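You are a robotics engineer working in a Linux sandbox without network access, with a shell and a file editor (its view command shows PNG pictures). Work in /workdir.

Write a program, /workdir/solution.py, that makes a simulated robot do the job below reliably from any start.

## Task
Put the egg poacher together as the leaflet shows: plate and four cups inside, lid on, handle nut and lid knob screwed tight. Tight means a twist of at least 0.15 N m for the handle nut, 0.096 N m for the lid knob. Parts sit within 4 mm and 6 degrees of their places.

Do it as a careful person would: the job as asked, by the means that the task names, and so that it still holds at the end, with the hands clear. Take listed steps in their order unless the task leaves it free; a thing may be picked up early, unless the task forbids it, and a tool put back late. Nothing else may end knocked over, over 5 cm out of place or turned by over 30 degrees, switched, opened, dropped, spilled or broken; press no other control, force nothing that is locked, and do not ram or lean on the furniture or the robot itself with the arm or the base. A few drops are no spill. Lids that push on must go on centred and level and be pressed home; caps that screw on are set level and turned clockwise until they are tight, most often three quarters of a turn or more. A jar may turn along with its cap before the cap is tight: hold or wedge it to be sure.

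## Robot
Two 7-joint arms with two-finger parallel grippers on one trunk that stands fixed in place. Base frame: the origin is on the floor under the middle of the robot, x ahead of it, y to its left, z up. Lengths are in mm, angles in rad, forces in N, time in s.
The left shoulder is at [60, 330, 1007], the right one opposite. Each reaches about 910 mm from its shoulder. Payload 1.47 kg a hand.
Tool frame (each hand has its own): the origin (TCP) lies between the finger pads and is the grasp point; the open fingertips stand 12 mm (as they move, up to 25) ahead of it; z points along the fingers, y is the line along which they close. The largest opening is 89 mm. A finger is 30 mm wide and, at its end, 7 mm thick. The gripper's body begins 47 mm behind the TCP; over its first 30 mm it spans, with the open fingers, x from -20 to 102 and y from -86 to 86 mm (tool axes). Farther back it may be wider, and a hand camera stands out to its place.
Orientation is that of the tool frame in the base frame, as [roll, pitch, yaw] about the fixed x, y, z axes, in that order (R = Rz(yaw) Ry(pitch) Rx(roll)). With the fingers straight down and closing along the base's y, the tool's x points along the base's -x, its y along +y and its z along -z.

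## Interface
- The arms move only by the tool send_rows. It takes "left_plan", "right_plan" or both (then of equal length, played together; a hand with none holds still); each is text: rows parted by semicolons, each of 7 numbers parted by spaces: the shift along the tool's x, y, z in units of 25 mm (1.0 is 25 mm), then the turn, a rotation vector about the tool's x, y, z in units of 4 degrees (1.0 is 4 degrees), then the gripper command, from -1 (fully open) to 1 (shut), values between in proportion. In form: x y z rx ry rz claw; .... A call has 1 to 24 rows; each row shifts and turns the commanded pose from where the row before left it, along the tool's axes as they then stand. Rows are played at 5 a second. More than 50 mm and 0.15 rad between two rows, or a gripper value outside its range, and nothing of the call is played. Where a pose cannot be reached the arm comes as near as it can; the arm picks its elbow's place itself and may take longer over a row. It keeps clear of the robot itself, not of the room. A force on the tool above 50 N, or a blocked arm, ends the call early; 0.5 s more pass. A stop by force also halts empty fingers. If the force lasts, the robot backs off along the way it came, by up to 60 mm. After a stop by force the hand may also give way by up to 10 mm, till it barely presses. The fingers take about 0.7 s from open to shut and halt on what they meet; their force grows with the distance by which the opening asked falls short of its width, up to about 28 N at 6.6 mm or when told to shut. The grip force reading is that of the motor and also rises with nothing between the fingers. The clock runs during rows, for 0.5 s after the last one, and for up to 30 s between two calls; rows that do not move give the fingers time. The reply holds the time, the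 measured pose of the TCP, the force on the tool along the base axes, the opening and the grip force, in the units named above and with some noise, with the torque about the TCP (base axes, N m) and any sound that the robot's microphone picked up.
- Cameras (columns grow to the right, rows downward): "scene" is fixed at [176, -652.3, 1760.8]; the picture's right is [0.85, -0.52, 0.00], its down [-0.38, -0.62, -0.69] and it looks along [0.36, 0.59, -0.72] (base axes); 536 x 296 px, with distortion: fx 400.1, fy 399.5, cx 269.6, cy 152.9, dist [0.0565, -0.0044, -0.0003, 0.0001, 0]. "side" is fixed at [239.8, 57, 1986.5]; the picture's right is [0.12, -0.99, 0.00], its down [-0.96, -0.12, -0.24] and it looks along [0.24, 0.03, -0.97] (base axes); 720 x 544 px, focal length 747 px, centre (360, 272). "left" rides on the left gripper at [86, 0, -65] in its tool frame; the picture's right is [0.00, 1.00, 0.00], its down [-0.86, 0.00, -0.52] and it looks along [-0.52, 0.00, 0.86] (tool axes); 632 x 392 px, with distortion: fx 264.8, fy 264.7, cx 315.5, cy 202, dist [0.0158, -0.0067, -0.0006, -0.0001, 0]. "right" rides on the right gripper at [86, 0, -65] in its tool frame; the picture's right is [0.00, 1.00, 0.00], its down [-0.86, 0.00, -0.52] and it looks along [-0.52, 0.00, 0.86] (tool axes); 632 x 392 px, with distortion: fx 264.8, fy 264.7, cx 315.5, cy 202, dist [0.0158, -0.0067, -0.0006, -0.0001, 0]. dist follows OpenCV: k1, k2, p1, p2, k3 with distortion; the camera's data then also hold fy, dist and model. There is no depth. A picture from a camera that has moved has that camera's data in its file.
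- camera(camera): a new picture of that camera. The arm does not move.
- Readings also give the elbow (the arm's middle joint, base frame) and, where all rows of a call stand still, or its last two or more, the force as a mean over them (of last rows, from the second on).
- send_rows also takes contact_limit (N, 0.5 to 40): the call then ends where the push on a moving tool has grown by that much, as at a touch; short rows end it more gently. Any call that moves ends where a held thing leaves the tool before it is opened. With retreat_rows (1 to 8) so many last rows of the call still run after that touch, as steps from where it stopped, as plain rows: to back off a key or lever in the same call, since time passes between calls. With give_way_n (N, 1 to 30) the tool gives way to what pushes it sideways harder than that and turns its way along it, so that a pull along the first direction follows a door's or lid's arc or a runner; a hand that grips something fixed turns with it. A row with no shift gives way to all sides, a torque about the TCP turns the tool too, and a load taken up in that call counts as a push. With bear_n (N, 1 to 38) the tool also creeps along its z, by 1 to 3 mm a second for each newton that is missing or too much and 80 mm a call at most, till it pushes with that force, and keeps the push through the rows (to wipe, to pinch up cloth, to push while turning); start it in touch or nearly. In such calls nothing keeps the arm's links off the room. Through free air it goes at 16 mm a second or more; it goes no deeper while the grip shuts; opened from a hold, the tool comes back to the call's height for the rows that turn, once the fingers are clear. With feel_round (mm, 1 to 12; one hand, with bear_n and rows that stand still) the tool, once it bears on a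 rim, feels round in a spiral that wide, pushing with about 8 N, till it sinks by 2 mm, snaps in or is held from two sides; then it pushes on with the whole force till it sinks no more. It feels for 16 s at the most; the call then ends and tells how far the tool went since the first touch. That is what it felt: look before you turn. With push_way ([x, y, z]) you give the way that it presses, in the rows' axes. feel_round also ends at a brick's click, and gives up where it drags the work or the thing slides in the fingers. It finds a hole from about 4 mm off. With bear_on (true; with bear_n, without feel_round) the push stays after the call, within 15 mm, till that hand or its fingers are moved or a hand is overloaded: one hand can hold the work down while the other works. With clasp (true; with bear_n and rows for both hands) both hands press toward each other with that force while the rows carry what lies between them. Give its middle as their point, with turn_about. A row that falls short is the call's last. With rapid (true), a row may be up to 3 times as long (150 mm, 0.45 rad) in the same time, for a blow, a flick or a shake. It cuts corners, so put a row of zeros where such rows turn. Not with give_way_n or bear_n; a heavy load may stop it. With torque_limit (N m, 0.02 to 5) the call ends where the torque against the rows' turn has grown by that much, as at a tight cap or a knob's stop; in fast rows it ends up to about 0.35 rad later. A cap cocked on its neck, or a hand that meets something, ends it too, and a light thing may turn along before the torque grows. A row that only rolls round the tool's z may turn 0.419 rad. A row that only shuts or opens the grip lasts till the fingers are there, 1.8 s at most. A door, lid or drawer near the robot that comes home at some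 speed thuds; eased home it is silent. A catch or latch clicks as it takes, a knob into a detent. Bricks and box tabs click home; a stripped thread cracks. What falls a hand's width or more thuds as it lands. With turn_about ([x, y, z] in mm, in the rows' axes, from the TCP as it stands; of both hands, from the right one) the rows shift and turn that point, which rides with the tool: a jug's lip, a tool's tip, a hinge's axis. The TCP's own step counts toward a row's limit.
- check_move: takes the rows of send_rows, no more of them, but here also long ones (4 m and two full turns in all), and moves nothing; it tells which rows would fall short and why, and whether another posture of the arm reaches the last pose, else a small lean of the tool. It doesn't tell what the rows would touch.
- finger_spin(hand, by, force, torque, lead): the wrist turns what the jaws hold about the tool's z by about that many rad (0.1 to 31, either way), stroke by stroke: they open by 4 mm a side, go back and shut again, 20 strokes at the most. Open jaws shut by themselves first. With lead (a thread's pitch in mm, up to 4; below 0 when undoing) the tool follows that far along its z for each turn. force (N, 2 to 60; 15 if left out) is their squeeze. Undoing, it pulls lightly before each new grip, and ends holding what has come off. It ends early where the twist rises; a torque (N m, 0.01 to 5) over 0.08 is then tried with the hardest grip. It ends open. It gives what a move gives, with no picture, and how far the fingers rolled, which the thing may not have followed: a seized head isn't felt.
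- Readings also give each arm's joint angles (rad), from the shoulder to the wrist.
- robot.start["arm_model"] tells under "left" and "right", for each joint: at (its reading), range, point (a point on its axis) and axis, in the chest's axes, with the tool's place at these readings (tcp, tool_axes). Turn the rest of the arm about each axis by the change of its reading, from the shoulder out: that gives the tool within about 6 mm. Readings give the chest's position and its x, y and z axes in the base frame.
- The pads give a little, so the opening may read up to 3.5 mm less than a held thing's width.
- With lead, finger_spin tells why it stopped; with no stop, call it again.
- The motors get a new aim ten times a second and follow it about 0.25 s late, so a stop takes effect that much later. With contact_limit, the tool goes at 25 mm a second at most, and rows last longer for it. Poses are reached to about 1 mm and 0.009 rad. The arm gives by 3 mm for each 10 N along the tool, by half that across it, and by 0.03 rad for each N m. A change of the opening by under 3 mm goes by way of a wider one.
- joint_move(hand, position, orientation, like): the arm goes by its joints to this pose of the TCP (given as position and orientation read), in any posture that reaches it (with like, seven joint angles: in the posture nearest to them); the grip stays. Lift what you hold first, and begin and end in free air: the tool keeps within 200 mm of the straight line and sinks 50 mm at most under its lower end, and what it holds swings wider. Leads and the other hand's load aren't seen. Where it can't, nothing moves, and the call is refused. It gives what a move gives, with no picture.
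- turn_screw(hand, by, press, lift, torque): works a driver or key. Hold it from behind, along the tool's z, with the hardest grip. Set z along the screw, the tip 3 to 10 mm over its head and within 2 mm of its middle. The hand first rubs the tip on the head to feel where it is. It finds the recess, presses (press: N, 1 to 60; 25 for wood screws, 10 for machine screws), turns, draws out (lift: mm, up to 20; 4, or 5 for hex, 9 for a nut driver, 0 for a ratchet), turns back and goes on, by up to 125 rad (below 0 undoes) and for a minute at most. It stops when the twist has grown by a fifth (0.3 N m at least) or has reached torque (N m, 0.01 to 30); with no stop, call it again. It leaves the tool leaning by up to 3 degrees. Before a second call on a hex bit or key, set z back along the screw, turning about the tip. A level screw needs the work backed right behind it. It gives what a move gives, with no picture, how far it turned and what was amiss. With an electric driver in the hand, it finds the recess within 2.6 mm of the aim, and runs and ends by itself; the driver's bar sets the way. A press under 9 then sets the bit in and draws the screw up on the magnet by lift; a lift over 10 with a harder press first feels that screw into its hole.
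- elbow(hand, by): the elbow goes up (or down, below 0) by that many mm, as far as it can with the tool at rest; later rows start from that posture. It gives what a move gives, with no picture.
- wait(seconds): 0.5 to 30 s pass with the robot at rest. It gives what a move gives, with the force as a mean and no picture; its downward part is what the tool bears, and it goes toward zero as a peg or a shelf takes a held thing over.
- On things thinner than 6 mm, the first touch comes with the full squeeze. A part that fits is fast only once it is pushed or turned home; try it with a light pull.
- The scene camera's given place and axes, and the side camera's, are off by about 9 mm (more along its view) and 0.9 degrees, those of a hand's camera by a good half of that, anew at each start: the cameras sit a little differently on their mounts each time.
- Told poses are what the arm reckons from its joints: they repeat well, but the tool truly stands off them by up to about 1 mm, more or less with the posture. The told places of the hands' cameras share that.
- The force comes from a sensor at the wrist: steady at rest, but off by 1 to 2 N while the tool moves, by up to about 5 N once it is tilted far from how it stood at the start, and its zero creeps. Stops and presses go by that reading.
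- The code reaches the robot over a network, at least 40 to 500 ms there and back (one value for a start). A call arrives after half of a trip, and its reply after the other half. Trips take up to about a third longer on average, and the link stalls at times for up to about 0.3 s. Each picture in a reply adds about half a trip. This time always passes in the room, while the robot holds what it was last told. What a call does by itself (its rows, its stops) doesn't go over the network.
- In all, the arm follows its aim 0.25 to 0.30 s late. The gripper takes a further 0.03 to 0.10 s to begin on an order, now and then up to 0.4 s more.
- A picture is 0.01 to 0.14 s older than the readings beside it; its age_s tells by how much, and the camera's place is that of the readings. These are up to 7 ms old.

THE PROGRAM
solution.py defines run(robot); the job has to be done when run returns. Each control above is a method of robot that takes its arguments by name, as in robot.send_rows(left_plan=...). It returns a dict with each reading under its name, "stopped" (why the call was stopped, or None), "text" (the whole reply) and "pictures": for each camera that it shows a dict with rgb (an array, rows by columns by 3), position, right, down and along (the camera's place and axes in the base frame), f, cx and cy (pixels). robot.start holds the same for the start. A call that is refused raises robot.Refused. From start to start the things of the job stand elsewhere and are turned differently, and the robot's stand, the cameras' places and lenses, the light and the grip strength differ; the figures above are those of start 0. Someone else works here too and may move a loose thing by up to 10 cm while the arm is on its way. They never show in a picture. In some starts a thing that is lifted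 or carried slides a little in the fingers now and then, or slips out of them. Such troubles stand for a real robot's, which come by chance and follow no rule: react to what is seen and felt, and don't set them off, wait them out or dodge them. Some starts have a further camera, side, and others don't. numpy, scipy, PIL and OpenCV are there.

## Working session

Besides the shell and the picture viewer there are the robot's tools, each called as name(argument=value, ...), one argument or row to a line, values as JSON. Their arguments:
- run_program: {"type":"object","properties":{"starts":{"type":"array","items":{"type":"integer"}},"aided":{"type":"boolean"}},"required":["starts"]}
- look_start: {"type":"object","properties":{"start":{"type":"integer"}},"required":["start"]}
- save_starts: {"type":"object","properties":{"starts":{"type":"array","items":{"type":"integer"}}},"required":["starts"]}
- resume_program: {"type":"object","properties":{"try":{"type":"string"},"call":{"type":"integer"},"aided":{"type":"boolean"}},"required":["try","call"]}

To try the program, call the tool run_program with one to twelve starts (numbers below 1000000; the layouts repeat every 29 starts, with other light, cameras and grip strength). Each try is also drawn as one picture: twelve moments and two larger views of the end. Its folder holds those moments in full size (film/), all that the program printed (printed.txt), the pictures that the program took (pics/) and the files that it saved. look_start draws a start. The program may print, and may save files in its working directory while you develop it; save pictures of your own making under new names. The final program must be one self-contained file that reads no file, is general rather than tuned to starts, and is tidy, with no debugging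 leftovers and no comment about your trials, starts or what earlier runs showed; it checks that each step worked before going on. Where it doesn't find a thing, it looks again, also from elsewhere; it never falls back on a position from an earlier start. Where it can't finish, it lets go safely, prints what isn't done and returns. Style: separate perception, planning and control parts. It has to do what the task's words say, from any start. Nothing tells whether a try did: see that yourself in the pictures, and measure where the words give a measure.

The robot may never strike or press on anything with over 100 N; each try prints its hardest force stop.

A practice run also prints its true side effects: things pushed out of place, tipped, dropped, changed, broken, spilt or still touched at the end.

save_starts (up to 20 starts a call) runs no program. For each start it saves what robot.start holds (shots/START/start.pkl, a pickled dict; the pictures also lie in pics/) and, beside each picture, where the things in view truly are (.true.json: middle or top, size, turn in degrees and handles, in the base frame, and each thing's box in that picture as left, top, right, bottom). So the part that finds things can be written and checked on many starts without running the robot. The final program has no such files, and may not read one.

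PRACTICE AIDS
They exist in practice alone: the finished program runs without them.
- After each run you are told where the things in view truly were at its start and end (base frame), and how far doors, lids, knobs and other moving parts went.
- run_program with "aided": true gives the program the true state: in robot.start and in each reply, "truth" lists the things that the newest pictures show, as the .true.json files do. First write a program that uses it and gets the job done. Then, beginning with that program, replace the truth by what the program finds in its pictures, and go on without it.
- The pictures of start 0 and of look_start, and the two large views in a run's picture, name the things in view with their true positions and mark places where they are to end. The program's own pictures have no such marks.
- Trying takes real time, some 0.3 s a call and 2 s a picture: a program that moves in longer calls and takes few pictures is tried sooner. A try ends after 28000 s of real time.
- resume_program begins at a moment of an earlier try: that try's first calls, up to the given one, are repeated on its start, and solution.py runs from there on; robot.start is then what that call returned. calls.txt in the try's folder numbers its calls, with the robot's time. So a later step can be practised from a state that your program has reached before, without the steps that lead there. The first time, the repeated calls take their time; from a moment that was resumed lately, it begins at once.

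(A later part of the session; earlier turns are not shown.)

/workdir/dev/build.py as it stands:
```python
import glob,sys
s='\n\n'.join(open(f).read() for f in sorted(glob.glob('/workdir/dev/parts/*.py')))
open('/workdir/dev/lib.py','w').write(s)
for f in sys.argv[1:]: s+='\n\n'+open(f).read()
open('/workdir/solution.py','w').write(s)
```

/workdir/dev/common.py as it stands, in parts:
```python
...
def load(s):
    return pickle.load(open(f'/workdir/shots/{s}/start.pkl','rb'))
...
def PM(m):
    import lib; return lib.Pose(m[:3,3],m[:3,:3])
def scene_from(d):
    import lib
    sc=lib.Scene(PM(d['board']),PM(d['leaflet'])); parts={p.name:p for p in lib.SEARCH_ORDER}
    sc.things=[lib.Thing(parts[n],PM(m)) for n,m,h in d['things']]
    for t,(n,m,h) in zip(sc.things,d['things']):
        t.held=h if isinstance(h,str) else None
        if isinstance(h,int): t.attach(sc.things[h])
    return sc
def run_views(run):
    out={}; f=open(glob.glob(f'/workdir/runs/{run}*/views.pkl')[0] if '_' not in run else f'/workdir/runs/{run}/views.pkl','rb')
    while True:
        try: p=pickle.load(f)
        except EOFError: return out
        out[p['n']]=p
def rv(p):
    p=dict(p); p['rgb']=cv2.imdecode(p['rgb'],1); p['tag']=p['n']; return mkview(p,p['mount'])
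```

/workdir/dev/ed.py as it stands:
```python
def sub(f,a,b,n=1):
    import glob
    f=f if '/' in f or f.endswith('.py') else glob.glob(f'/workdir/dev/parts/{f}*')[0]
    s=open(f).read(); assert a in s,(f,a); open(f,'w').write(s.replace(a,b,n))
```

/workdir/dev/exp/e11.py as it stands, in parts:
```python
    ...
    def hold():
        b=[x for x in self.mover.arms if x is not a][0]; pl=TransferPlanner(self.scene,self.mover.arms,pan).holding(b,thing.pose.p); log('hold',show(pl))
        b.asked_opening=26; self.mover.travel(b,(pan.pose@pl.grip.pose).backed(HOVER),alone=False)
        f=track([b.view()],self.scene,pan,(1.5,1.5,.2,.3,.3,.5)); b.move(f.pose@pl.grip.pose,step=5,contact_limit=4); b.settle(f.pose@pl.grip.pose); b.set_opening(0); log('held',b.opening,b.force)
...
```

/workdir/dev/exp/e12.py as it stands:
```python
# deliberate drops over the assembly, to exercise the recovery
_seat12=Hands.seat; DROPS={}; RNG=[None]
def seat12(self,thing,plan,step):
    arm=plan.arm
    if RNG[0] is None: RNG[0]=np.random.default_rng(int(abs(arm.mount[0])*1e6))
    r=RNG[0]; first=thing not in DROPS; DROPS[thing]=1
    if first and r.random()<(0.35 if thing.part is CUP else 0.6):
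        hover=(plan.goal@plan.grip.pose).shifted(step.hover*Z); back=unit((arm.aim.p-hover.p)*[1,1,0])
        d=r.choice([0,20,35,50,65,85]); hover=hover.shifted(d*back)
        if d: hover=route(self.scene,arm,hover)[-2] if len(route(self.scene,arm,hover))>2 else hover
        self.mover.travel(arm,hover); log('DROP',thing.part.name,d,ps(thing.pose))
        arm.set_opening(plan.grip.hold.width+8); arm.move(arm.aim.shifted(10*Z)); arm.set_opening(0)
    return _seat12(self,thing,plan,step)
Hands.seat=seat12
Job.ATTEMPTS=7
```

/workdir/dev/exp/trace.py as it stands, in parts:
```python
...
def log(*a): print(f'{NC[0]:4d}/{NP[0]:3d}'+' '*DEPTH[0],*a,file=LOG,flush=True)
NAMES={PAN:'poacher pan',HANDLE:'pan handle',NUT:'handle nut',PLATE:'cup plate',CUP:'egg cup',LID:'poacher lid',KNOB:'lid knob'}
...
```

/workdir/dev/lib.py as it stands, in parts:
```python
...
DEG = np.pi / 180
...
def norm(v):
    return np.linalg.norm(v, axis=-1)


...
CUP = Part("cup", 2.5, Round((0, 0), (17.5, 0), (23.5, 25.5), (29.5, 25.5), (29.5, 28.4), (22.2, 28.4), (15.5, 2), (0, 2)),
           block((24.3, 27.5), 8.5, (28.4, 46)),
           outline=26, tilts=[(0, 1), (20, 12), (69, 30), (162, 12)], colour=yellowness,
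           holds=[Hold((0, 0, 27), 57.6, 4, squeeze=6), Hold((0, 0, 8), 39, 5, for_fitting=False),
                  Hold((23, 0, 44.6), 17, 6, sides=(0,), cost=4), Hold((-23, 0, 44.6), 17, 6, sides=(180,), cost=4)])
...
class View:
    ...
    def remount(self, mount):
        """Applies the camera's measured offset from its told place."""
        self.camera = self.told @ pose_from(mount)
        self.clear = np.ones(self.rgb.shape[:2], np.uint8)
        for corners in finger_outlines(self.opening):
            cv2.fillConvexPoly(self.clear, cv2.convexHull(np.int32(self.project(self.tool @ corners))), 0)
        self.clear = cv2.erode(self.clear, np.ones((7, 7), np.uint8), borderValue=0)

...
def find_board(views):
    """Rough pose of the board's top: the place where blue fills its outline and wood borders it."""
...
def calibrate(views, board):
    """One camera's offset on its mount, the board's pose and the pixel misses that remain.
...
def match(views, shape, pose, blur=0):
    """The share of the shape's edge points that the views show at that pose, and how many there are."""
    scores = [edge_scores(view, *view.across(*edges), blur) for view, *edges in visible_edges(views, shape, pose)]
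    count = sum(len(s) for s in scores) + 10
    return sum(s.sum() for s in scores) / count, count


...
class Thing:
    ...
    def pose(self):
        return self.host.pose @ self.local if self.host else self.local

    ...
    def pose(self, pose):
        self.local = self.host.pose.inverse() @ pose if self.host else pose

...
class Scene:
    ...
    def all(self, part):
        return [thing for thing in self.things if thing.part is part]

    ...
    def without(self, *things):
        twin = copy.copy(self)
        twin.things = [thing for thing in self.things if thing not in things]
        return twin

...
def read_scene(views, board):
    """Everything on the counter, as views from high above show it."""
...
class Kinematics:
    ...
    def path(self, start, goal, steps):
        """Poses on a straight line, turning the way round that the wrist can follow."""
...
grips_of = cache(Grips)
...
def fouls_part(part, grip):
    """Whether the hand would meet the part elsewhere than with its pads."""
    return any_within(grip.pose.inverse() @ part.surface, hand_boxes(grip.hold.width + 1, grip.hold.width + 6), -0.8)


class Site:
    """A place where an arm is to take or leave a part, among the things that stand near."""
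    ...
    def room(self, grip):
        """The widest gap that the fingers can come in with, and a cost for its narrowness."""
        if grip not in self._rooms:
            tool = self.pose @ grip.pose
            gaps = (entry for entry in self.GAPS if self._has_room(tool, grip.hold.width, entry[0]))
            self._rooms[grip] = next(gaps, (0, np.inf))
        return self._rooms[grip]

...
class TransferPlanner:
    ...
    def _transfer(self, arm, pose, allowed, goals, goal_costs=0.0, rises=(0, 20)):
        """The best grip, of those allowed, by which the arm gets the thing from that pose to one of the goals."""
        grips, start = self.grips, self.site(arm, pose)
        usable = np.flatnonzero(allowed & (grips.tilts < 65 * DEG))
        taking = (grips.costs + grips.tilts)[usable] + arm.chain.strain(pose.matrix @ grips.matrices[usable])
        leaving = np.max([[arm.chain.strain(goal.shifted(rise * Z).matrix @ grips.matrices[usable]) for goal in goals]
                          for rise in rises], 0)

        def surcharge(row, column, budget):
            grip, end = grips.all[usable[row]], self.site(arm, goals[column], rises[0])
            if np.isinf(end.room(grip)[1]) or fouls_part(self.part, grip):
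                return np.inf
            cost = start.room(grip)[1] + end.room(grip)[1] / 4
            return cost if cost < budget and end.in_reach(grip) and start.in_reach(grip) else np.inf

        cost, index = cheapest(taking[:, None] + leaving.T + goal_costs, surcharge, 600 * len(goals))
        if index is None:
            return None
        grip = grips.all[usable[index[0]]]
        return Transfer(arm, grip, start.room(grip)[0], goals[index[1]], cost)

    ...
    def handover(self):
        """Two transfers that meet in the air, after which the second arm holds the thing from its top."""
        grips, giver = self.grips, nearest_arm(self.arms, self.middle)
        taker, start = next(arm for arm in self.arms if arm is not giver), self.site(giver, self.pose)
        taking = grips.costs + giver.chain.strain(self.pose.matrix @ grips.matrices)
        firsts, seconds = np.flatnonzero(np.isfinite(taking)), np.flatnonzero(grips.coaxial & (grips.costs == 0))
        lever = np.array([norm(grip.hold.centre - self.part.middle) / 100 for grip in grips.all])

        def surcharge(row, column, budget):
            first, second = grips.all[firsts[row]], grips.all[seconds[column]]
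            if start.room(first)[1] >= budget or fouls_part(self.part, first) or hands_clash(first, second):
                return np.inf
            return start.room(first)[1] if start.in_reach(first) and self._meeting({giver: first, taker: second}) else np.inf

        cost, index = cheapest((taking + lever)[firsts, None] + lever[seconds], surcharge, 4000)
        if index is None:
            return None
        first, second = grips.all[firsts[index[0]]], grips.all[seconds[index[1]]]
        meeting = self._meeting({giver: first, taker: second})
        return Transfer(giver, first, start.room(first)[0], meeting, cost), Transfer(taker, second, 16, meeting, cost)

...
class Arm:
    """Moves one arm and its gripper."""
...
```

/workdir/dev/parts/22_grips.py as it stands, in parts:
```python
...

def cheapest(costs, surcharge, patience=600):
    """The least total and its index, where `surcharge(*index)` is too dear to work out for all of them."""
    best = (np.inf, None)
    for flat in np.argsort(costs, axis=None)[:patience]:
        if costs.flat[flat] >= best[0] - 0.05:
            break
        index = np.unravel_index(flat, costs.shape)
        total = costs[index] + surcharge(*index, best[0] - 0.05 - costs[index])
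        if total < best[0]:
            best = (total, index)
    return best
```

```bash
cd /workdir/dev; export OMP_NUM_THREADS=1 OPENBLAS_NUM_THREADS=1; ulimit -v 1900000; cat >> common.py <<'E'
class FakeLink:
    def __init__(s,r): s.readings=r
def arms_of(run):
    import lib
    st=pickle.load(open(sorted(glob.glob(f'/workdir/runs/{run}/state*.pkl'))[0],'rb')); return [lib.Arm(FakeLink(st['readings']),s) for s in lib.SIDES]
E
cat > t_survey.py <<'E'
import sys,time
from lib import *; from common import *; from t_refind import NAMES
for run in sys.argv[1:]:
    V=run_views(run); t0=time.time(); mounts={V[n]['side']:V[n]['mount'] for n in V if n>10}
    vs=[rv(dict(V[n],mount=np.zeros(6))) for n in range(1,11)]; rough=find_board(vs[:2]); o=''
    for k in (0,1):
        m,b,miss=calibrate(vs[2+4*k:6+4*k],rough); vs[k].remount(m); o+=' cal %d/%d'%((abs(miss)<1).sum(),len(miss))
    sc=read_scene(vs,PM(V[11]['state']['board'])); T=[t for n in range(1,11) for t in V[n]['truth'] or []]
    for th in sc.things:
        m=th.pose@th.part.middle; t=min((t for t in T if t['name']==NAMES[th.part]),key=lambda t:norm(m-t['centre']))
        if norm(m-t['centre'])>5 or abs(th.pose.tilt/DEG-t['tilt'])>8: o+=f" [{th.part.name} e{norm(m-t['centre']):.0f} t{th.pose.tilt/DEG:.0f}/{t['tilt']}]"
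    print(run[9:],o,'%.0fs'%(time.time()-t0),flush=True)
E
(timeout 500 python3 t_survey.py $(cd ../runs; ls -d 022*) > /tmp/o1 2>&1 &); cat > /tmp/a.py <<'E'
import sys,re; sys.path.insert(0,'/workdir/dev')
from lib import *; from common import *
run='022_start51'; V=run_views(run); n=[int(re.match(r'\s*\d+/\s*(\d+)',l)[1]) for l in open(f'/workdir/runs/{run}/log.txt') if '= _check cup' in l][-1]
sc=scene_from(V[n]['state']); arms=arms_of(run); G=grips_of(CUP); th=sc.all(CUP)[0]; site=Site(sc.without(th),arms[0].chain,th.pose)
for g,t,c in zip(G.all,G.tilts,G.costs):
    if g.hold.width==17 and g.hold.sides==(0,) and t<22*DEG and site.room(g)[0]: print(g.pose.p.round(1),round(t/DEG),c,site.room(g),fouls_part(CUP,g))
E
python3 /tmp/a.py; sleep 200; cat /tmp/o1
```

```text
[13.3  0.4 63.3] 5 5.0 (6, 2.0) False
[13.   0.4 66.9] 5 7.0 (12, 0.6) False
[16.7  0.4 64.7] 5 5.0 (6, 2.0) False
[17.   0.4 68.3] 5 7.0 (12, 0.6) False
[ 8.8  0.4 60.2] 20 5.0 (12, 0.6) False
[ 7.6  0.4 63.6] 20 7.0 (20, 0.0) False
[11.7  0.4 62.4] 10 5.0 (6, 2.0) False
[11.1  0.4 66. ] 10 7.0 (12, 0.6) False
[15.   0.4 64.1] 0 5.0 (6, 2.0) False
[15.   0.4 67.7] 0 7.0 (12, 0.6) False
[18.5  0.4 65.2] 10 5.0 (6, 2.0) False
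[19.1  0.4 68.7] 10 7.0 (6, 2.0) False
30  cal 1061/1087 cal 896/904 33s
31  cal 855/880 cal 813/827 34s
33  cal 863/885 cal 925/935 [handle nut e26 t61/58] 31s
34  cal 962/1006 cal 1027/1043 [handle nut e4 t180/58] 37s
42  cal 922/950 cal 884/909 [handle e2 t172/163] 34s
```

```bash
cd /workdir/dev; export OMP_NUM_THREADS=1 OPENBLAS_NUM_THREADS=1; ulimit -v 1900000; cat > /tmp/e.py <<'E'
import sys; sys.path.insert(0,'/workdir/dev')
from ed import sub
s=open('/workdir/dev/parts/22_grips.py').read()
s=s[:s.index('def cheapest')]+'''def cheapest(costs, surcharge, patience=600, possible=lambda row: True):
    """The least total and its index, where `surcharge(*index, budget)` is too dear to work out for all of them."""
    best = (np.inf, None)
    for index in zip(*np.unravel_index(np.argsort(costs, axis=None), costs.shape)):
        if costs[index] >= best[0] - 0.05 or not patience:
            break
        if possible(index[0]):
            total, patience = costs[index] + surcharge(*index, best[0] - 0.05 - costs[index]), patience - 1
            if total < best[0]:
                best = (total, index)
    return best
'''
open('/workdir/dev/parts/22_grips.py','w').write(s)
sub('24','''surcharge, 600 * len(goals))
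''','''surcharge, 600 * len(goals),
                               lambda row: start.room(grips.all[usable[row]])[0])
''')
sub('24','''surcharge, 4000)
''','''surcharge, 4000,
                               lambda row: start.room(grips.all[firsts[row]])[0])
''')
E
python3 /tmp/e.py; python3 build.py exp/trace.py exp/e12.py; timeout 400 python3 t_check.py 022_start51 | tail -4; sleep 60; cat /tmp/o1
```

```text
[('left', np.float64(7.0), 12, 17, array([ 9., -0., 60.]), 20), ('left', np.float64(7.1), 12, 17, array([ 9., -0., 60.]), 20)] 14s
[('right', np.float64(7.0), 12, 17, array([ 9.,  0., 60.]), 20), ('right', np.float64(7.3), 12, 17, array([ 9.,  0., 60.]), 20)] 13s
[('left', np.float64(7.0), 12, 17, array([ 9.,  0., 60.]), 20), ('left', np.float64(7.0), 12, 17, array([ 9.,  0., 60.]), 20)] 14s
[('right', np.float64(7.0), 12, 17, array([ 9., -0., 60.]), 20), ('right', np.float64(7.0), 12, 17, array([ 9., -0., 60.]), 20)] 12s
30  cal 1061/1087 cal 896/904 33s
31  cal 855/880 cal 813/827 34s
33  cal 863/885 cal 925/935 [handle nut e26 t61/58] 31s
34  cal 962/1006 cal 1027/1043 [handle nut e4 t180/58] 37s
42  cal 922/950 cal 884/909 [handle e2 t172/163] 34s
43  cal 831/851 cal 780/797 [handle e1 t154/20] 36s
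47  cal 998/1012 cal 942/952 [handle e6 t15/17] 32s
48  cal 905/920 cal 859/870 34s
49  cal 927/946 cal 902/913 [cup e26 t164/69] 34s
51  cal 972/987 cal 908/918 [handle e11 t107/90] 28s
```

run_program(
  starts=[59,76,84,64,66,68,69,70,73,79,81,82],
  aided=true,
)

```text
start 59: the program ran to its end; ended at 1731 s after 956 calls; force stops 0; side effects: none; picture: runs/023_start59/film.png
truly, at the start (base frame, mm): pan handle middle [475.0, -189.0, 752.0], turned 132.0 degrees; cup plate middle [640.0, 298.0, 761.0], turned -90.0 degrees; egg cup middle [803.0, -70.0, 773.0], turned -70.0 degrees; egg cup middle [829.0, -161.0, 773.0], turned 31.0 degrees; egg cup middle [706.0, -117.0, 773.0], turned 83.0 degrees; egg cup middle [720.0, -197.0, 773.0], turned -8.0 degrees; poacher lid middle [749.0, 452.0, 776.0], turned -90.0 degrees; handle nut middle [500.0, 96.0, 747.0], turned 77.0 degrees; lid knob middle [613.0, 507.0, 765.0], turned -151.0 degrees; poacher pan middle [695.0, 79.0, 796.0], turned -90.0 degrees; blue prep board middle [695.0, 130.0, 751.0], turned -90.0 degrees
truly, at the end (base frame, mm): pan handle middle [675.0, -100.0, 820.0], turned -91.0 degrees; cup plate middle [678.0, 104.0, 811.0], turned -91.0 degrees; egg cup middle [643.0, 69.0, 800.0], turned 135.0 degrees; egg cup middle [644.0, 140.0, 800.0], turned 44.0 degrees; egg cup middle [713.0, 69.0, 800.0], turned -135.0 degrees; egg cup middle [713.0, 138.0, 800.0], turned -45.0 degrees; poacher lid middle [678.0, 104.0, 844.0], turned -174.0 degrees; handle nut middle [676.0, -23.0, 835.0], turned 31.0 degrees; lid knob middle [678.0, 104.0, 873.0], turned -110.0 degrees; poacher pan middle [677.0, 78.0, 796.0], turned -90.0 degrees; blue prep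 board middle [695.0, 130.0, 751.0], turned -90.0 degrees
Trying again: the handle slipped out of the fingers.
Trying again: the plate slipped out of the fingers.
Trying again: the cup slipped out of the fingers.
Trying again: the lid knob slipped out of the fingers.

start 76: the program ran to its end; ended at 1557 s after 802 calls; force stops 0; side effects: none; picture: runs/023_start76/film.png
truly, at the start (base frame, mm): pan handle middle [516.0, -344.0, 751.0], turned 85.0 degrees; cup plate middle [640.0, 198.0, 761.0], turned -90.0 degrees; egg cup middle [715.0, -240.0, 773.0], turned -87.0 degrees; egg cup middle [703.0, -420.0, 763.0], turned -69.0 degrees; egg cup middle [497.0, -62.0, 763.0], turned -137.0 degrees; egg cup middle [895.0, -281.0, 763.0], turned -35.0 degrees; poacher lid middle [749.0, 352.0, 776.0], turned -90.0 degrees; handle nut middle [554.0, -205.0, 757.0], turned -62.0 degrees; lid knob middle [576.0, 526.0, 755.0], turned 16.0 degrees; poacher pan middle [695.0, -21.0, 796.0], turned -90.0 degrees; blue prep board middle [695.0, 30.0, 751.0], turned -90.0 degrees
truly, at the end (base frame, mm): pan handle middle [649.0, -199.0, 820.0], turned -92.0 degrees; cup plate middle [655.0, 5.0, 811.0], turned -91.0 degrees; egg cup middle [689.0, -30.0, 800.0], turned -136.0 degrees; egg cup middle [620.0, -28.0, 800.0], turned 134.0 degrees; egg cup middle [689.0, 40.0, 800.0], turned -45.0 degrees; egg cup middle [621.0, 41.0, 800.0], turned 43.0 degrees; poacher lid middle [655.0, 6.0, 844.0], turned 142.0 degrees; handle nut middle [651.0, -122.0, 835.0], turned -25.0 degrees; lid knob middle [655.0, 6.0, 873.0], turned -2.0 degrees; poacher pan middle [653.0, -20.0, 796.0], turned -91.0 degrees; blue prep board middle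 [695.0, 30.0, 751.0], turned -90.0 degrees
Trying again: the handle nut slipped out of the fingers.
Trying again: the lid slipped out of the fingers.
Trying again: the lid knob slipped out of the fingers.

start 84: the program ran to its end; ended at 717 s after 363 calls; force stops 0; side effects: none; picture: runs/023_start84/film.png
truly, at the start (base frame, mm): pan handle middle [486.0, -315.0, 760.0], turned -179.0 degrees; cup plate middle [590.0, 48.0, 761.0], turned -90.0 degrees; egg cup middle [461.0, -227.0, 763.0], turned -17.0 degrees; egg cup middle [830.0, -452.0, 763.0], turned -121.0 degrees; egg cup middle [651.0, -343.0, 773.0], turned -17.0 degrees; egg cup middle [466.0, -439.0, 763.0], turned -111.0 degrees; poacher lid middle [699.0, 202.0, 776.0], turned -90.0 degrees; handle nut middle [742.0, -472.0, 757.0], turned -129.0 degrees; lid knob middle [591.0, 318.0, 756.0], turned -32.0 degrees; poacher pan middle [645.0, -171.0, 796.0], turned -90.0 degrees; blue prep board middle [645.0, -120.0, 751.0], turned -90.0 degrees
truly, at the end (base frame, mm): pan handle middle [645.0, -361.0, 812.0], turned -91.0 degrees; cup plate middle [590.0, 48.0, 761.0], turned -90.0 degrees; egg cup middle [461.0, -227.0, 763.0], turned -17.0 degrees; egg cup middle [830.0, -452.0, 763.0], turned -121.0 degrees; egg cup middle [441.0, -99.0, 763.0], turned 60.0 degrees; egg cup middle [466.0, -439.0, 763.0], turned -111.0 degrees; poacher lid middle [699.0, 202.0, 776.0], turned -90.0 degrees; handle nut middle [723.0, -382.0, 757.0], turned -104.0 degrees; lid knob middle [591.0, 318.0, 756.0], turned -32.0 degrees; poacher pan middle [647.0, -182.0, 796.0], turned -91.0 degrees; blue prep board middle [645.0, -120.0, 751.0], turned -90.0 degrees
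Trying again: the handle slipped out of the fingers.
Trying again: the handle would not go in.
Trying again: the handle nut slipped out of the fingers.
Trying again: no way was found to take the handle nut.
Trying again: no way was found to take the handle nut.
Trying again: no way was found to take the handle nut.
Trying again: no way was found to take the handle nut.
Trying again: no way was found to take the handle nut.
Not fitted: handle nut, plate, cup, cup, cup, cup, lid, lid knob; no way was found to take the handle nut.

start 64: the program ran to its end; ended at 324 s after 186 calls; force stops 0; side effects: none; picture: runs/023_start64/film.png
truly, at the start (base frame, mm): pan handle middle [409.0, -325.0, 751.0], turned 103.0 degrees; cup plate middle [540.0, 98.0, 761.0], turned -90.0 degrees; egg cup middle [703.0, -270.0, 773.0], turned -70.0 degrees; egg cup middle [683.0, -428.0, 773.0], turned 88.0 degrees; egg cup middle [419.0, -162.0, 763.0], turned 133.0 degrees; egg cup middle [565.0, -519.0, 763.0], turned 68.0 degrees; poacher lid middle [649.0, 252.0, 776.0], turned -90.0 degrees; handle nut middle [424.0, 38.0, 747.0], turned 166.0 degrees; lid knob middle [518.0, 326.0, 765.0], turned 69.0 degrees; poacher pan middle [595.0, -121.0, 796.0], turned -90.0 degrees; blue prep board middle [595.0, -70.0, 751.0], turned -90.0 degrees
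truly, at the end (base frame, mm): pan handle middle [595.0, -300.0, 812.0], turned -90.0 degrees; cup plate middle [540.0, 98.0, 761.0], turned -90.0 degrees; egg cup middle [703.0, -270.0, 773.0], turned -70.0 degrees; egg cup middle [683.0, -428.0, 773.0], turned 88.0 degrees; egg cup middle [419.0, -162.0, 763.0], turned 133.0 degrees; egg cup middle [565.0, -519.0, 763.0], turned 68.0 degrees; poacher lid middle [649.0, 252.0, 776.0], turned -90.0 degrees; handle nut middle [595.0, -223.0, 841.0], turned 173.0 degrees; lid knob middle [518.0, 326.0, 765.0], turned 69.0 degrees; poacher pan middle [595.0, -121.0, 796.0], turned -90.0 degrees; blue prep board middle [595.0, -70.0, 751.0], turned -90.0 degrees
Trying again: the handle nut slipped out of the fingers.
Trying again: the handle nut is out of reach.
Trying again: the handle nut is out of reach.
Trying again: the handle nut is out of reach.
Trying again: the handle nut is out of reach.
Trying again: the handle nut is out of reach.
Not fitted: handle nut, plate, cup, cup, cup, cup, lid, lid knob; the handle nut is out of reach.

start 66: the program ran to its end; ended at 861 s after 433 calls; force stops 0; side effects: none; picture: runs/023_start66/film.png
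truly, at the start (base frame, mm): pan handle middle [540.0, -357.0, 769.0], turned -89.0 degrees; cup plate middle [590.0, 148.0, 761.0], turned -90.0 degrees; egg cup middle [817.0, -362.0, 767.0], turned 88.0 degrees; egg cup middle [450.0, -299.0, 763.0], turned -52.0 degrees; egg cup middle [663.0, -343.0, 773.0], turned -66.0 degrees; egg cup middle [705.0, -431.0, 773.0], turned -66.0 degrees; poacher lid middle [683.0, 363.0, 776.0], turned 86.0 degrees; handle nut middle [822.0, -276.0, 747.0], turned 151.0 degrees; lid knob middle [715.0, 131.0, 765.0], turned 133.0 degrees; poacher pan middle [645.0, -71.0, 796.0], turned -90.0 degrees; blue prep board middle [645.0, -20.0, 751.0], turned -90.0 degrees
truly, at the end (base frame, mm): pan handle middle [640.0, -251.0, 820.0], turned -91.0 degrees; cup plate middle [643.0, -45.0, 811.0], turned 179.0 degrees; egg cup middle [818.0, -362.0, 767.0], turned 89.0 degrees; egg cup middle [677.0, -80.0, 816.0], turned -81.0 degrees; egg cup middle [620.0, -520.0, 763.0], turned -90.0 degrees; egg cup middle [705.0, -431.0, 773.0], turned -66.0 degrees; poacher lid middle [683.0, 363.0, 776.0], turned 86.0 degrees; handle nut middle [642.0, -173.0, 835.0], turned 154.0 degrees; lid knob middle [715.0, 131.0, 765.0], turned 133.0 degrees; poacher pan middle [643.0, -72.0, 796.0], turned -91.0 degrees; blue prep board middle [645.0, -20.0, 751.0], turned -90.0 degrees
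Trying again: the handle slipped out of the fingers.
Trying again: the plate slipped out of the fingers.
Trying again: the cup slipped out of the fingers.
Trying again: no way was found to take the cup.
Trying again: no way was found to take the cup.
Trying again: no way was found to take the cup.
Trying again: no way was found to take the cup.
Trying again: no way was found to take the cup.
Not fitted: cup, cup, cup, cup, lid, lid knob; no way was found to take the cup.

start 68: the program ran to its end; ended at 1343 s after 692 calls; force stops 0; side effects: none; picture: runs/023_start68/film.png
truly, at the start (base frame, mm): pan handle middle [405.0, -206.0, 751.0], turned -77.0 degrees; cup plate middle [540.0, 98.0, 761.0], turned -90.0 degrees; egg cup middle [703.0, -270.0, 773.0], turned -70.0 degrees; egg cup middle [511.0, -367.0, 773.0], turned 112.0 degrees; egg cup middle [615.0, -518.0, 763.0], turned 5.0 degrees; egg cup middle [499.0, -462.0, 773.0], turned 74.0 degrees; poacher lid middle [626.0, 358.0, 775.0], turned 98.0 degrees; handle nut middle [419.0, -362.0, 747.0], turned -170.0 degrees; lid knob middle [458.0, 221.0, 765.0], turned 102.0 degrees; poacher pan middle [595.0, -121.0, 796.0], turned -90.0 degrees; blue prep board middle [595.0, -70.0, 751.0], turned -90.0 degrees
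truly, at the end (base frame, mm): pan handle middle [428.0, -226.0, 820.0], turned -129.0 degrees; cup plate middle [558.0, -67.0, 811.0], turned -128.0 degrees; egg cup middle [605.0, -62.0, 800.0], turned -84.0 degrees; egg cup middle [509.0, -73.0, 800.0], turned 97.0 degrees; egg cup middle [563.0, -116.0, 825.0], turned 12.0 degrees; egg cup middle [563.0, -116.0, 800.0], turned -171.0 degrees; poacher lid middle [626.0, 359.0, 775.0], turned 98.0 degrees; handle nut middle [476.0, -166.0, 835.0], turned -177.0 degrees; lid knob middle [458.0, 221.0, 765.0], turned 102.0 degrees; poacher pan middle [541.0, -88.0, 796.0], turned -129.0 degrees; blue prep board middle [595.0, -70.0, 751.0], turned -90.0 degrees
Trying again: the handle slipped out of the fingers.
Trying again: the cup slipped out of the fingers.
Trying again: the cup slipped out of the fingers.
Trying again: the fingers did not close on the cup.
Trying again: the fingers did not close on the cup.
Trying again: the fingers did not close on the cup.
Trying again: the fingers did not close on the cup.
Not fitted: cup, lid, lid knob; the fingers did not close on the cup.

start 69: the program ran to its end; ended at 687 s after 348 calls; force stops 0; side effects: none; picture: runs/023_start69/film.png
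truly, at the start (base frame, mm): pan handle middle [453.0, -239.0, 752.0], turned -70.0 degrees; cup plate middle [534.0, 187.0, 761.0], turned 5.0 degrees; egg cup middle [835.0, -295.0, 763.0], turned -174.0 degrees; egg cup middle [743.0, -238.0, 773.0], turned -107.0 degrees; egg cup middle [655.0, -290.0, 773.0], turned -80.0 degrees; egg cup middle [628.0, -404.0, 773.0], turned 169.0 degrees; poacher lid middle [506.0, 384.0, 772.0], turned -91.0 degrees; handle nut middle [778.0, -364.0, 757.0], turned -121.0 degrees; lid knob middle [466.0, 6.0, 755.0], turned 158.0 degrees; poacher pan middle [645.0, -71.0, 796.0], turned -90.0 degrees; blue prep board middle [645.0, -20.0, 751.0], turned -90.0 degrees
truly, at the end (base frame, mm): pan handle middle [638.0, -249.0, 820.0], turned -92.0 degrees; cup plate middle [534.0, 187.0, 761.0], turned 5.0 degrees; egg cup middle [835.0, -295.0, 763.0], turned -174.0 degrees; egg cup middle [743.0, -238.0, 773.0], turned -107.0 degrees; egg cup middle [540.0, -500.0, 763.0], turned -89.0 degrees; egg cup middle [628.0, -404.0, 773.0], turned 169.0 degrees; poacher lid middle [506.0, 384.0, 772.0], turned -91.0 degrees; handle nut middle [640.0, -171.0, 835.0], turned -108.0 degrees; lid knob middle [466.0, 6.0, 755.0], turned 158.0 degrees; poacher pan middle [642.0, -70.0, 796.0], turned -91.0 degrees; blue prep board middle [645.0, -20.0, 751.0], turned -90.0 degrees
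Trying again: the handle slipped out of the fingers.
Trying again: the handle nut is not where it was.
Trying again: the handle nut is out of reach.
Trying again: the handle nut is out of reach.
Trying again: the handle nut is out of reach.
Trying again: the handle nut is out of reach.
Trying again: the handle nut is out of reach.
Not fitted: handle nut, plate, cup, cup, cup, cup, lid, lid knob; the handle nut is out of reach.

start 70: the program ran to its end; ended at 1578 s after 732 calls; force stops 0; side effects: none; picture: runs/023_start70/film.png
truly, at the start (base frame, mm): pan handle middle [550.0, -357.0, 770.0], turned -90.0 degrees; cup plate middle [465.0, 301.0, 759.0], turned -161.0 degrees; egg cup middle [753.0, -270.0, 773.0], turned -70.0 degrees; egg cup middle [452.0, -334.0, 763.0], turned -152.0 degrees; egg cup middle [634.0, -334.0, 773.0], turned -175.0 degrees; egg cup middle [753.0, -378.0, 773.0], turned 165.0 degrees; poacher lid middle [699.0, 252.0, 776.0], turned -90.0 degrees; handle nut middle [506.0, -53.0, 757.0], turned -91.0 degrees; lid knob middle [781.0, 67.0, 765.0], turned 25.0 degrees; poacher pan middle [645.0, -121.0, 796.0], turned -90.0 degrees
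truly, at the end (base frame, mm): pan handle middle [640.0, -299.0, 820.0], turned -91.0 degrees; cup plate middle [645.0, -94.0, 811.0], turned 177.0 degrees; egg cup middle [678.0, -131.0, 800.0], turned -138.0 degrees; egg cup middle [681.0, -62.0, 800.0], turned -49.0 degrees; egg cup middle [613.0, -56.0, 800.0], turned 41.0 degrees; egg cup middle [608.0, -126.0, 800.0], turned 132.0 degrees; poacher lid middle [645.0, -93.0, 844.0], turned -141.0 degrees; handle nut middle [641.0, -222.0, 835.0], turned -151.0 degrees; lid knob middle [645.0, -93.0, 873.0], turned -30.0 degrees; poacher pan middle [643.0, -120.0, 796.0], turned -91.0 degrees
Trying again: the handle slipped out of the fingers.
Trying again: the plate slipped out of the fingers.
Trying again: the cup slipped out of the fingers.
Trying again: the lid slipped out of the fingers.

start 73: the program ran to its end; ended at 1942 s after 966 calls; force stops 0; side effects: none; picture: runs/023_start73/film.png
truly, at the start (base frame, mm): pan handle middle [423.0, -295.0, 755.0], turned -111.0 degrees; cup plate middle [540.0, 198.0, 761.0], turned -90.0 degrees; egg cup middle [785.0, -298.0, 763.0], turned 122.0 degrees; egg cup middle [650.0, -270.0, 773.0], turned -91.0 degrees; egg cup middle [424.0, -111.0, 763.0], turned 3.0 degrees; egg cup middle [678.0, -405.0, 768.0], turned -27.0 degrees; poacher lid middle [649.0, 352.0, 776.0], turned -90.0 degrees; handle nut middle [402.0, 120.0, 747.0], turned -139.0 degrees; lid knob middle [397.0, 363.0, 755.0], turned -34.0 degrees; poacher pan middle [595.0, -21.0, 796.0], turned -90.0 degrees; blue prep board middle [595.0, 30.0, 751.0], turned -90.0 degrees
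truly, at the end (base frame, mm): pan handle middle [591.0, -206.0, 820.0], turned -91.0 degrees; cup plate middle [596.0, -1.0, 811.0], turned -90.0 degrees; egg cup middle [561.0, -35.0, 800.0], turned 135.0 degrees; egg cup middle [631.0, -35.0, 800.0], turned -135.0 degrees; egg cup middle [561.0, 34.0, 800.0], turned 45.0 degrees; egg cup middle [630.0, 35.0, 800.0], turned -45.0 degrees; poacher lid middle [596.0, 0.0, 844.0], turned -67.0 degrees; handle nut middle [593.0, -129.0, 835.0], turned 167.0 degrees; lid knob middle [596.0, 0.0, 873.0], turned 20.0 degrees; poacher pan middle [594.0, -27.0, 796.0], turned -91.0 degrees; blue prep board middle [595.0, 30.0, 751.0], turned -90.0 degrees
Trying again: the handle slipped out of the fingers.
Trying again: the handle nut is not where it was.
Trying again: the plate slipped out of the fingers.
Trying again: the cup slipped out of the fingers.
Trying again: the cup slipped out of the fingers.
Trying again: the lid slipped out of the fingers.
Trying again: the lid knob slipped out of the fingers.

start 79: the program ran to its end; ended at 472 s after 256 calls; force stops 0; side effects: none; picture: runs/023_start79/film.png
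truly, at the start (base frame, mm): pan handle middle [386.0, -333.0, 751.0], turned 102.0 degrees; cup plate middle [540.0, 98.0, 761.0], turned -90.0 degrees; egg cup middle [513.0, -459.0, 773.0], turned 110.0 degrees; egg cup middle [722.0, -380.0, 773.0], turned 62.0 degrees; egg cup middle [625.0, -400.0, 773.0], turned 169.0 degrees; egg cup middle [616.0, -512.0, 763.0], turned 41.0 degrees; poacher lid middle [629.0, 343.0, 776.0], turned 90.0 degrees; handle nut middle [504.0, -337.0, 757.0], turned 18.0 degrees; lid knob middle [410.0, 246.0, 755.0], turned 130.0 degrees; poacher pan middle [595.0, -121.0, 796.0], turned -90.0 degrees; blue prep board middle [595.0, -70.0, 751.0], turned -90.0 degrees
truly, at the end (base frame, mm): pan handle middle [596.0, -300.0, 812.0], turned -90.0 degrees; cup plate middle [540.0, 98.0, 761.0], turned -90.0 degrees; egg cup middle [513.0, -459.0, 773.0], turned 110.0 degrees; egg cup middle [722.0, -380.0, 773.0], turned 62.0 degrees; egg cup middle [379.0, -41.0, 763.0], turned -149.0 degrees; egg cup middle [616.0, -512.0, 763.0], turned 41.0 degrees; poacher lid middle [629.0, 343.0, 776.0], turned 90.0 degrees; handle nut middle [554.0, -278.0, 757.0], turned -80.0 degrees; lid knob middle [410.0, 246.0, 755.0], turned 130.0 degrees; poacher pan middle [595.0, -121.0, 796.0], turned -90.0 degrees; blue prep board middle [595.0, -70.0, 751.0], turned -90.0 degrees
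Trying again: the handle nut slipped out of the fingers.
Trying again: no way was found to take the handle nut.
Trying again: no way was found to take the handle nut.
Trying again: no way was found to take the handle nut.
Trying again: no way was found to take the handle nut.
Trying again: no way was found to take the handle nut.
Not fitted: handle nut, plate, cup, cup, cup, cup, lid, lid knob; no way was found to take the handle nut.

start 81: the program ran to its end; ended at 424 s after 260 calls; force stops 0; side effects: none; picture: runs/023_start81/film.png
truly, at the start (base frame, mm): pan handle middle [457.0, -253.0, 762.0], turned -163.0 degrees; cup plate middle [540.0, 198.0, 761.0], turned -90.0 degrees; egg cup middle [703.0, -170.0, 773.0], turned -70.0 degrees; egg cup middle [792.0, -290.0, 763.0], turned 26.0 degrees; egg cup middle [531.0, -363.0, 773.0], turned -144.0 degrees; egg cup middle [698.0, -360.0, 773.0], turned 41.0 degrees; poacher lid middle [644.0, 413.0, 776.0], turned 174.0 degrees; handle nut middle [772.0, -216.0, 747.0], turned -142.0 degrees; lid knob middle [666.0, 213.0, 765.0], turned 176.0 degrees; poacher pan middle [595.0, -21.0, 796.0], turned -90.0 degrees; blue prep board middle [595.0, 30.0, 751.0], turned -90.0 degrees
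truly, at the end (base frame, mm): pan handle middle [595.0, -200.0, 812.0], turned -90.0 degrees; cup plate middle [540.0, 198.0, 761.0], turned -90.0 degrees; egg cup middle [703.0, -170.0, 773.0], turned -70.0 degrees; egg cup middle [792.0, -290.0, 763.0], turned 26.0 degrees; egg cup middle [531.0, -363.0, 773.0], turned -144.0 degrees; egg cup middle [698.0, -360.0, 773.0], turned 41.0 degrees; poacher lid middle [644.0, 413.0, 776.0], turned 174.0 degrees; handle nut middle [595.0, -123.0, 841.0], turned -105.0 degrees; lid knob middle [666.0, 213.0, 765.0], turned 176.0 degrees; poacher pan middle [595.0, -21.0, 796.0], turned -90.0 degrees; blue prep board middle [595.0, 30.0, 751.0], turned -90.0 degrees
Trying again: the handle slipped out of the fingers.
Trying again: the handle nut slipped out of the fingers.
Trying again: the handle nut is out of reach.
Trying again: the handle nut is out of reach.
Trying again: the handle nut is out of reach.
Trying again: the handle nut is out of reach.
Trying again: the handle nut is out of reach.
Not fitted: handle nut, plate, cup, cup, cup, cup, lid, lid knob; the handle nut is out of reach.

start 82: the program ran to its end; ended at 1737 s after 820 calls; force stops 0; side effects: none; picture: runs/023_start82/film.png
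truly, at the start (base frame, mm): pan handle middle [550.0, -207.0, 770.0], turned -90.0 degrees; cup plate middle [590.0, 248.0, 761.0], turned -90.0 degrees; egg cup middle [749.0, 224.0, 773.0], turned -174.0 degrees; egg cup middle [854.0, -209.0, 763.0], turned -157.0 degrees; egg cup middle [637.0, -286.0, 773.0], turned 80.0 degrees; egg cup middle [761.0, -312.0, 773.0], turned -2.0 degrees; poacher lid middle [699.0, 402.0, 776.0], turned -90.0 degrees; handle nut middle [461.0, 149.0, 747.0], turned 41.0 degrees; lid knob middle [458.0, 430.0, 755.0], turned 140.0 degrees; poacher pan middle [645.0, 29.0, 796.0], turned -90.0 degrees
truly, at the end (base frame, mm): pan handle middle [641.0, -150.0, 820.0], turned -91.0 degrees; cup plate middle [645.0, 55.0, 811.0], turned -91.0 degrees; egg cup middle [679.0, 21.0, 800.0], turned -136.0 degrees; egg cup middle [609.0, 21.0, 800.0], turned 135.0 degrees; egg cup middle [679.0, 90.0, 800.0], turned -47.0 degrees; egg cup middle [610.0, 91.0, 800.0], turned 44.0 degrees; poacher lid middle [645.0, 55.0, 844.0], turned -149.0 degrees; handle nut middle [642.0, -73.0, 835.0], turned -9.0 degrees; lid knob middle [645.0, 55.0, 873.0], turned 105.0 degrees; poacher pan middle [643.0, 29.0, 796.0], turned -91.0 degrees
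Trying again: the plate slipped out of the fingers.
Trying again: the cup slipped out of the fingers.
Trying again: the lid knob slipped out of the fingers.
```

```bash
cd /workdir/runs; for s in 59 76 84 64 66 68 69 70 73 79 81 82; do grep -A6 "DROP" 023_start$s/log.txt | grep "DROP\|= refind " | sed 's/ch\[.*\] c/c/; s/ch\[.*\] |/|/; s/^ *[0-9]*\/ *\([0-9]*\) */\1 /' | awk -v s=$s '/DROP/{printf "\n%s %s",s,$0; n=0; next} n++<1{printf " => %s",$0}' | sed 's/  */ /g; s/= refind [a-z ]* fit//' | cut -c1-190; done
```

```text
59 80 DROP plate 35 [669. 139.4 838.8] y-1 t0.2 => 83  [670.2 139.5 824.7] y-1 t0.2 s0.47 n2082 | err [-0.8 0.5 -0.1] y-91 t0 30s
59 116 DROP cup 35 [613.3 119.1 838.8] y135 t0.8 => 119  [612.1 117.3 802.3] y135 t0.3 s0.52 n669 c0.69 | err [-1.8 1.2 -0.7] y45 t0 15s
59 173 DROP lid knob 85 [661.7 189.4 878.7] y-31 t0.1 => 176  [649. 279.8 779.3] y180 t180.0 s0.50 n173 c0.72 | err [-0. 0.8 -0.6] y-157 t180 

76 32 DROP handle nut 20 [ 638.1 -135.4 854.3] y-0 t0.4 => 35  [ 619.8 -119.2 749.9] y0 t0.0 s0.57 n201 c0.69 | err [-0.2 -1.2 0.3] y1 t0 
76 123 DROP lid 85 [678.3 88.5 839.2] y-31 t0.4 => 126  [679.9 96. 799.1] y71 t36.0 s0.44 n2014 | err [0.9 0.8 0.1] y-125 t36 37s
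76 151 DROP lid knob 20 [635.4 7.2 884.3] y-153 t0.4 => 154  [510.7 -19.8 769.7] y-180 t180.0 s0.55 n139 c0.71 | err [ 0.7 1.2 -0.2] y66 t180 

84 23 DROP handle 0 [ 646.1 -272.8 858.8] y-90 t0.4 => 26  [ 646.3 -276.6 824.4] y-90 t14.3 s0.43 n958 c0.56 | err [-0.2 -2.9 -0.4] y-90 t16 7s
84 49 DROP handle nut 20 [ 653.3 -301.6 855.2] y-1 t0.5 => 52  [ 722.9 -383.7 764.1] y-180 t180.0 s0.47 n298 c0.81 | err [-0.2 -1.7 -0.3] y-104 t180 

64 27 DROP handle nut 0 [ 592.7 -223.8 851.9] y-1 t0.1 => 30  [ 594.4 -223.8 834.1] y-1 t3.7 s0.45 n295 c0.60 | err [-0.8 -0.4 0.4] y173 t0 

66 23 DROP handle 50 [ 611.8 -210.2 863.1] y-90 t0.4 => 26  [ 603.3 -200.6 761.2] y-85 t15.5 s0.58 n690 c0.81 | err [1.5 0.1 0.5] y-86 t17 
66 61 DROP plate 20 [637.8 -26.3 837.6] y-1 t0.2 => 64  [640.9 -29.9 817.4] y4 t36.5 s0.44 n2026 | err [ 0.4 -0.5 -0.5] y-90 t36 33s
66 78 DROP cup 50 [ 642.4 -113.9 857.9] y-46 t0.4 => 81  [669.9 -97.7 804.5] y-14 t59.5 s0.45 n676 c0.88 | err [0.7 0.5 0.2] y-81 t60 17s

68 18 DROP handle 50 [ 549.7 -204. 859.2] y-90 t0.2 => 21  [ 600.7 -188.9 762.9] y-83 t75.2 s0.56 n544 c0.65 | err [0.4 0.1 0. ] y-83 t73 
68 80 DROP cup 20 [616.4 -80.7 840.7] y6 t1.5 => 83  [617.8 -74.5 801. ] y19 t45.0 s0.56 n696 c0.75 | err [0.4 0. 1.2] y-86 t45 17s
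68 123 DROP cup 65 [559. -82.6 839.6] y97 t1.6 => 126  [509. -73.2 831.8] y-178 t179.0 s0.31 n555 c0.78 | err [ 0.3 -0.4 8.8] y97 t0 13s

69 23 DROP handle 20 [ 625.5 -172.9 865.3] y-90 t0.2 => 26  [ 578.2 -160.6 762.6] y-78 t164.9 s0.55 n1082 c0.82 | err [ 1. -0.6 1.6] y-78 t163 

70 23 DROP handle 65 [ 590. -255.8 858.9] y-90 t0.2 => 26  [ 583.1 -248.7 759.5] y-91 t14.8 s0.61 n340 c0.75 | err [-0.6 -0.2 -1. ] y-91 t17 
70 61 DROP plate 65 [617.4 -34.2 840.3] y179 t0.1 => 64  [617.9 -33.2 825.3] y179 t0.3 s0.55 n2025 | err [0.8 0.8 0.5] y180 t0 29s
70 90 DROP cup 35 [ 625.8 -156.2 856. ] y-138 t0.1 => 93  [ 629. -155.5 803. ] y-134 t0.1 s0.54 n735 c0.58 | err [1. 0.4 0. ] y135 t0 14s
70 131 DROP lid 0 [642.8 -95.3 836. ] y-33 t0.2 => 134  [645.3 -93.6 817.8] y-34 t0.4 s0.46 n2239 | err [ 0.4 0.2 -0.2] y-119 t0 

73 18 DROP handle 0 [ 595. -122.7 857.6] y-90 t0.6 => 21  [ 594.6 -124.4 828.4] y-89 t15.6 s0.50 n953 c0.73 | err [ 0.1 -0.3 0.1] y-89 t16 43s
73 61 DROP plate 65 [579.5 61.4 838.5] y-1 t0.3 => 64  [578.5 61.6 825.1] y90 t0.4 s0.54 n1996 | err [-0.6 -0.3 0.3] y-90 t0 31s
73 81 DROP cup 35 [537.7 7.1 839.3] y135 t0.6 => 84  [538.3 7.6 803.1] y135 t0.4 s0.50 n718 c0.55 | err [ 1.2 -1.2 0.1] y45 t0 15s
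73 119 DROP cup 65 [636.8 -29.5 855.4] y45 t0.3 => 122  [637.3 -34.1 800.1] y62 t24.2 s0.49 n722 c0.65 | err [ 1.4 -1. 0.1] y-33 t24 13s
73 147 DROP lid 85 [609.5 82.3 839.1] y-30 t0.4 => 150  [612. 91.5 798.6] y75 t36.0 s0.42 n1895 | err [-0.3 0.5 -0.4] y-122 t36 36s
73 167 DROP lid knob 65 [565.9 56.7 878.6] y-28 t0.5 => 170  [477.1 182.1 779.5] y-180 t180.0 s0.49 n335 c0.60 | err [ 2.1 -1.9 -0.4] y107 t180 

79 40 DROP handle nut 35 [ 573.5 -249.7 856.1] y-0 t0.4 => 43  [ 553.8 -277. 764.5] y180 t180.0 s0.58 n309 c0.63 | err [-0.2 1. 0.1] y-80 t180 

81 45 DROP handle nut 0 [ 596.1 -123.9 851.4] y30 t0.0 => 48  [ 596.4 -122.5 834.2] y30 t3.4 s0.47 n293 c0.50 | err [1.1 0.2 0.6] y-105 t0 

82 43 DROP plate 85 [619.7 136.7 839.3] y-0 t0.2 => 46  [620.8 137.2 825.8] y-1 t0.2 s0.61 n1908 | err [-0.2 -0.7 1. ] y-91 t0 30s
82 63 DROP cup 85 [705.7 99.6 840.2] y-46 t0.1 => 66  [695.9 96.1 803.2] y-57 t54.4 s0.43 n677 c0.89 | err [-0.5 -0.7 -0.4] y-130 t54 16s
82 146 DROP lid knob 85 [605.2 131.6 879.4] y-31 t0.3 => 149 = refind lid knob None 8s
```

```bash
cd /workdir/runs; grep -h -B7 "nut is not where" 023_start69/log.txt 023_start73/log.txt | cut -c1-170; grep "refind_assembly\|=====\|strokes" 023_start68/log.txt | cut -c1-100 | head -14
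```

```text
 263/ 59 screw handle nut <right c0.0 gap20 w22.4 g[ 0.1  0.4 30.4] lean0 tw-0 -> [ 645.2 -173.1  828.5] y30 t0.0> step handle nut
 264/ 60   = track handle nut fit [ 647.1 -172.2  835.7] y31 t0.8 s0.38 n103 ch[ 1.6 -0.5 -0.1][-0.  0.  0.] c0.60 | err [ 3.2 -0.2  2.1] y-93 t0  
 268/ 60    . finger_spin {'by': 20.0} None  19.024 p [ 640.1 -170.7  864.1] F [-0.2, -0.3, -0.3] Tz 0.01 op 36.5
 269/ 60    . finger_spin {'by': 20.0} None  18.85 p [ 639.1 -171.7  862.1] F [-0.1, -0.4, -0.7] Tz -0.01 op 34.5
 270/ 60    . finger_spin {'by': 2.3667044966673103} the twist at the wrist rose to the torque asked for  0.175 p [ 639.4 -171.5  862.2] F [0.0, -0.5, -0.2] Tz 0.0 op 33.
 273/ 61   = track handle nut fit [ 648.3 -169.1  829.1] y31 t0.8 s0.12 n91 ch[ 1.2  3.1 -0.1][-0.  0.  0.] c0.39 | err [8.4 2.  1.5] y-108 t0  
 273/ 61    strokes
 273/ 61  TROUBLE the handle nut is not where it was
--
 187/ 30   = track handle fit [ 596.3 -128.8  821.4] y-90 t7.5 s0.50 n873 ch[0.2 0.5 2.5][-0.7  7.4  0.5] c0.72 | err [-0.1  0.3 -0.7] y-90 t8  
 187/ 30  = _check handle  misfit [0.6 2.5 7.5] 
 188/ 30 ===== _fit_all step handle nut t=341
 188/ 30 locate handle nut
 200/ 33   = refind handle nut fit [403.7 118.9 739.7] y-0 t0.0 s0.51 n295 ch[-0.  0. -0.][-0.   0.  -0.2] c0.55 | err [ 1.8 -1.1  0.1] y-139 t0  
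 200/ 33 grasp handle nut <right c0.0 gap20 w22.4 g[-0.3  0.3 30.4] lean0 tw-6 -> [ 595.8 -128.5  827. ] y-30 t0.0>
 205/ 34   = track handle nut fit [404.4 118.7 739.7] y-0 t0.0 s-0.00 n103 ch[ 0.6 -0.2 -0. ][0. 0. 0.] c0.03 | err [17.4 53.7  0.1] y-140 t0  
 205/ 34  TROUBLE the handle nut is not where it was
  27/ 10 ===== _prepare t=83
  36/ 13  = refind_assembly  fit [596.3 -95.6 750.2] y-90 t0.0 s0.41 n2063 ch[ 3.4 -0.1  0.1][-0.  -
  37/ 13 ===== _fit_all step handle t=96
 143/ 35  = refind_assembly  fit [558.5 -68.4 749.9] y-128 t0.0 s0.44 n1769 ch[-0.3  2.2 -0.5][-0.  
 152/ 38  = refind_assembly  fit [558.7 -68.4 749.8] y-128 t0.0 s0.43 n2703 ch[ 0.3  0.  -0.1][ 0.  
 161/ 41  = refind_assembly  fit [558.5 -68.3 750.1] y-128 t0.0 s0.45 n2044 ch[-0.2  0.   0.4][ 0.  
 191/ 47   = refind_assembly  fit [558.5 -68.3 750.1] y-128 t0.0 s0.37 n2450 ch[-0.1  0.  -0.1][ 0. 
 192/ 47 ===== _fit_all step handle nut t=339
 255/ 57    strokes 20@15 11@16 -1@16 16@18 25@25 28@26
 269/ 60   = refind_assembly  fit [558.3 -68.6 750.4] y-128 t0.1 s0.39 n2529 ch[3.1 0.2 0.4][ 0.  -0
 270/ 60 ===== _fit_all step plate t=597
 290/ 66  = refind_assembly  fit [555.3 -68.5 749.9] y-128 t0.1 s0.42 n2930 ch[-3.   0.1 -0.6][-0. -
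 334/ 72   = refind_assembly  fit [555.4 -68.  749.8] y-129 t0.1 s0.36 n4399 ch[ 0.1  0.5 -0.1][-0. 
 335/ 72 ===== _fit_all step cup t=694
```

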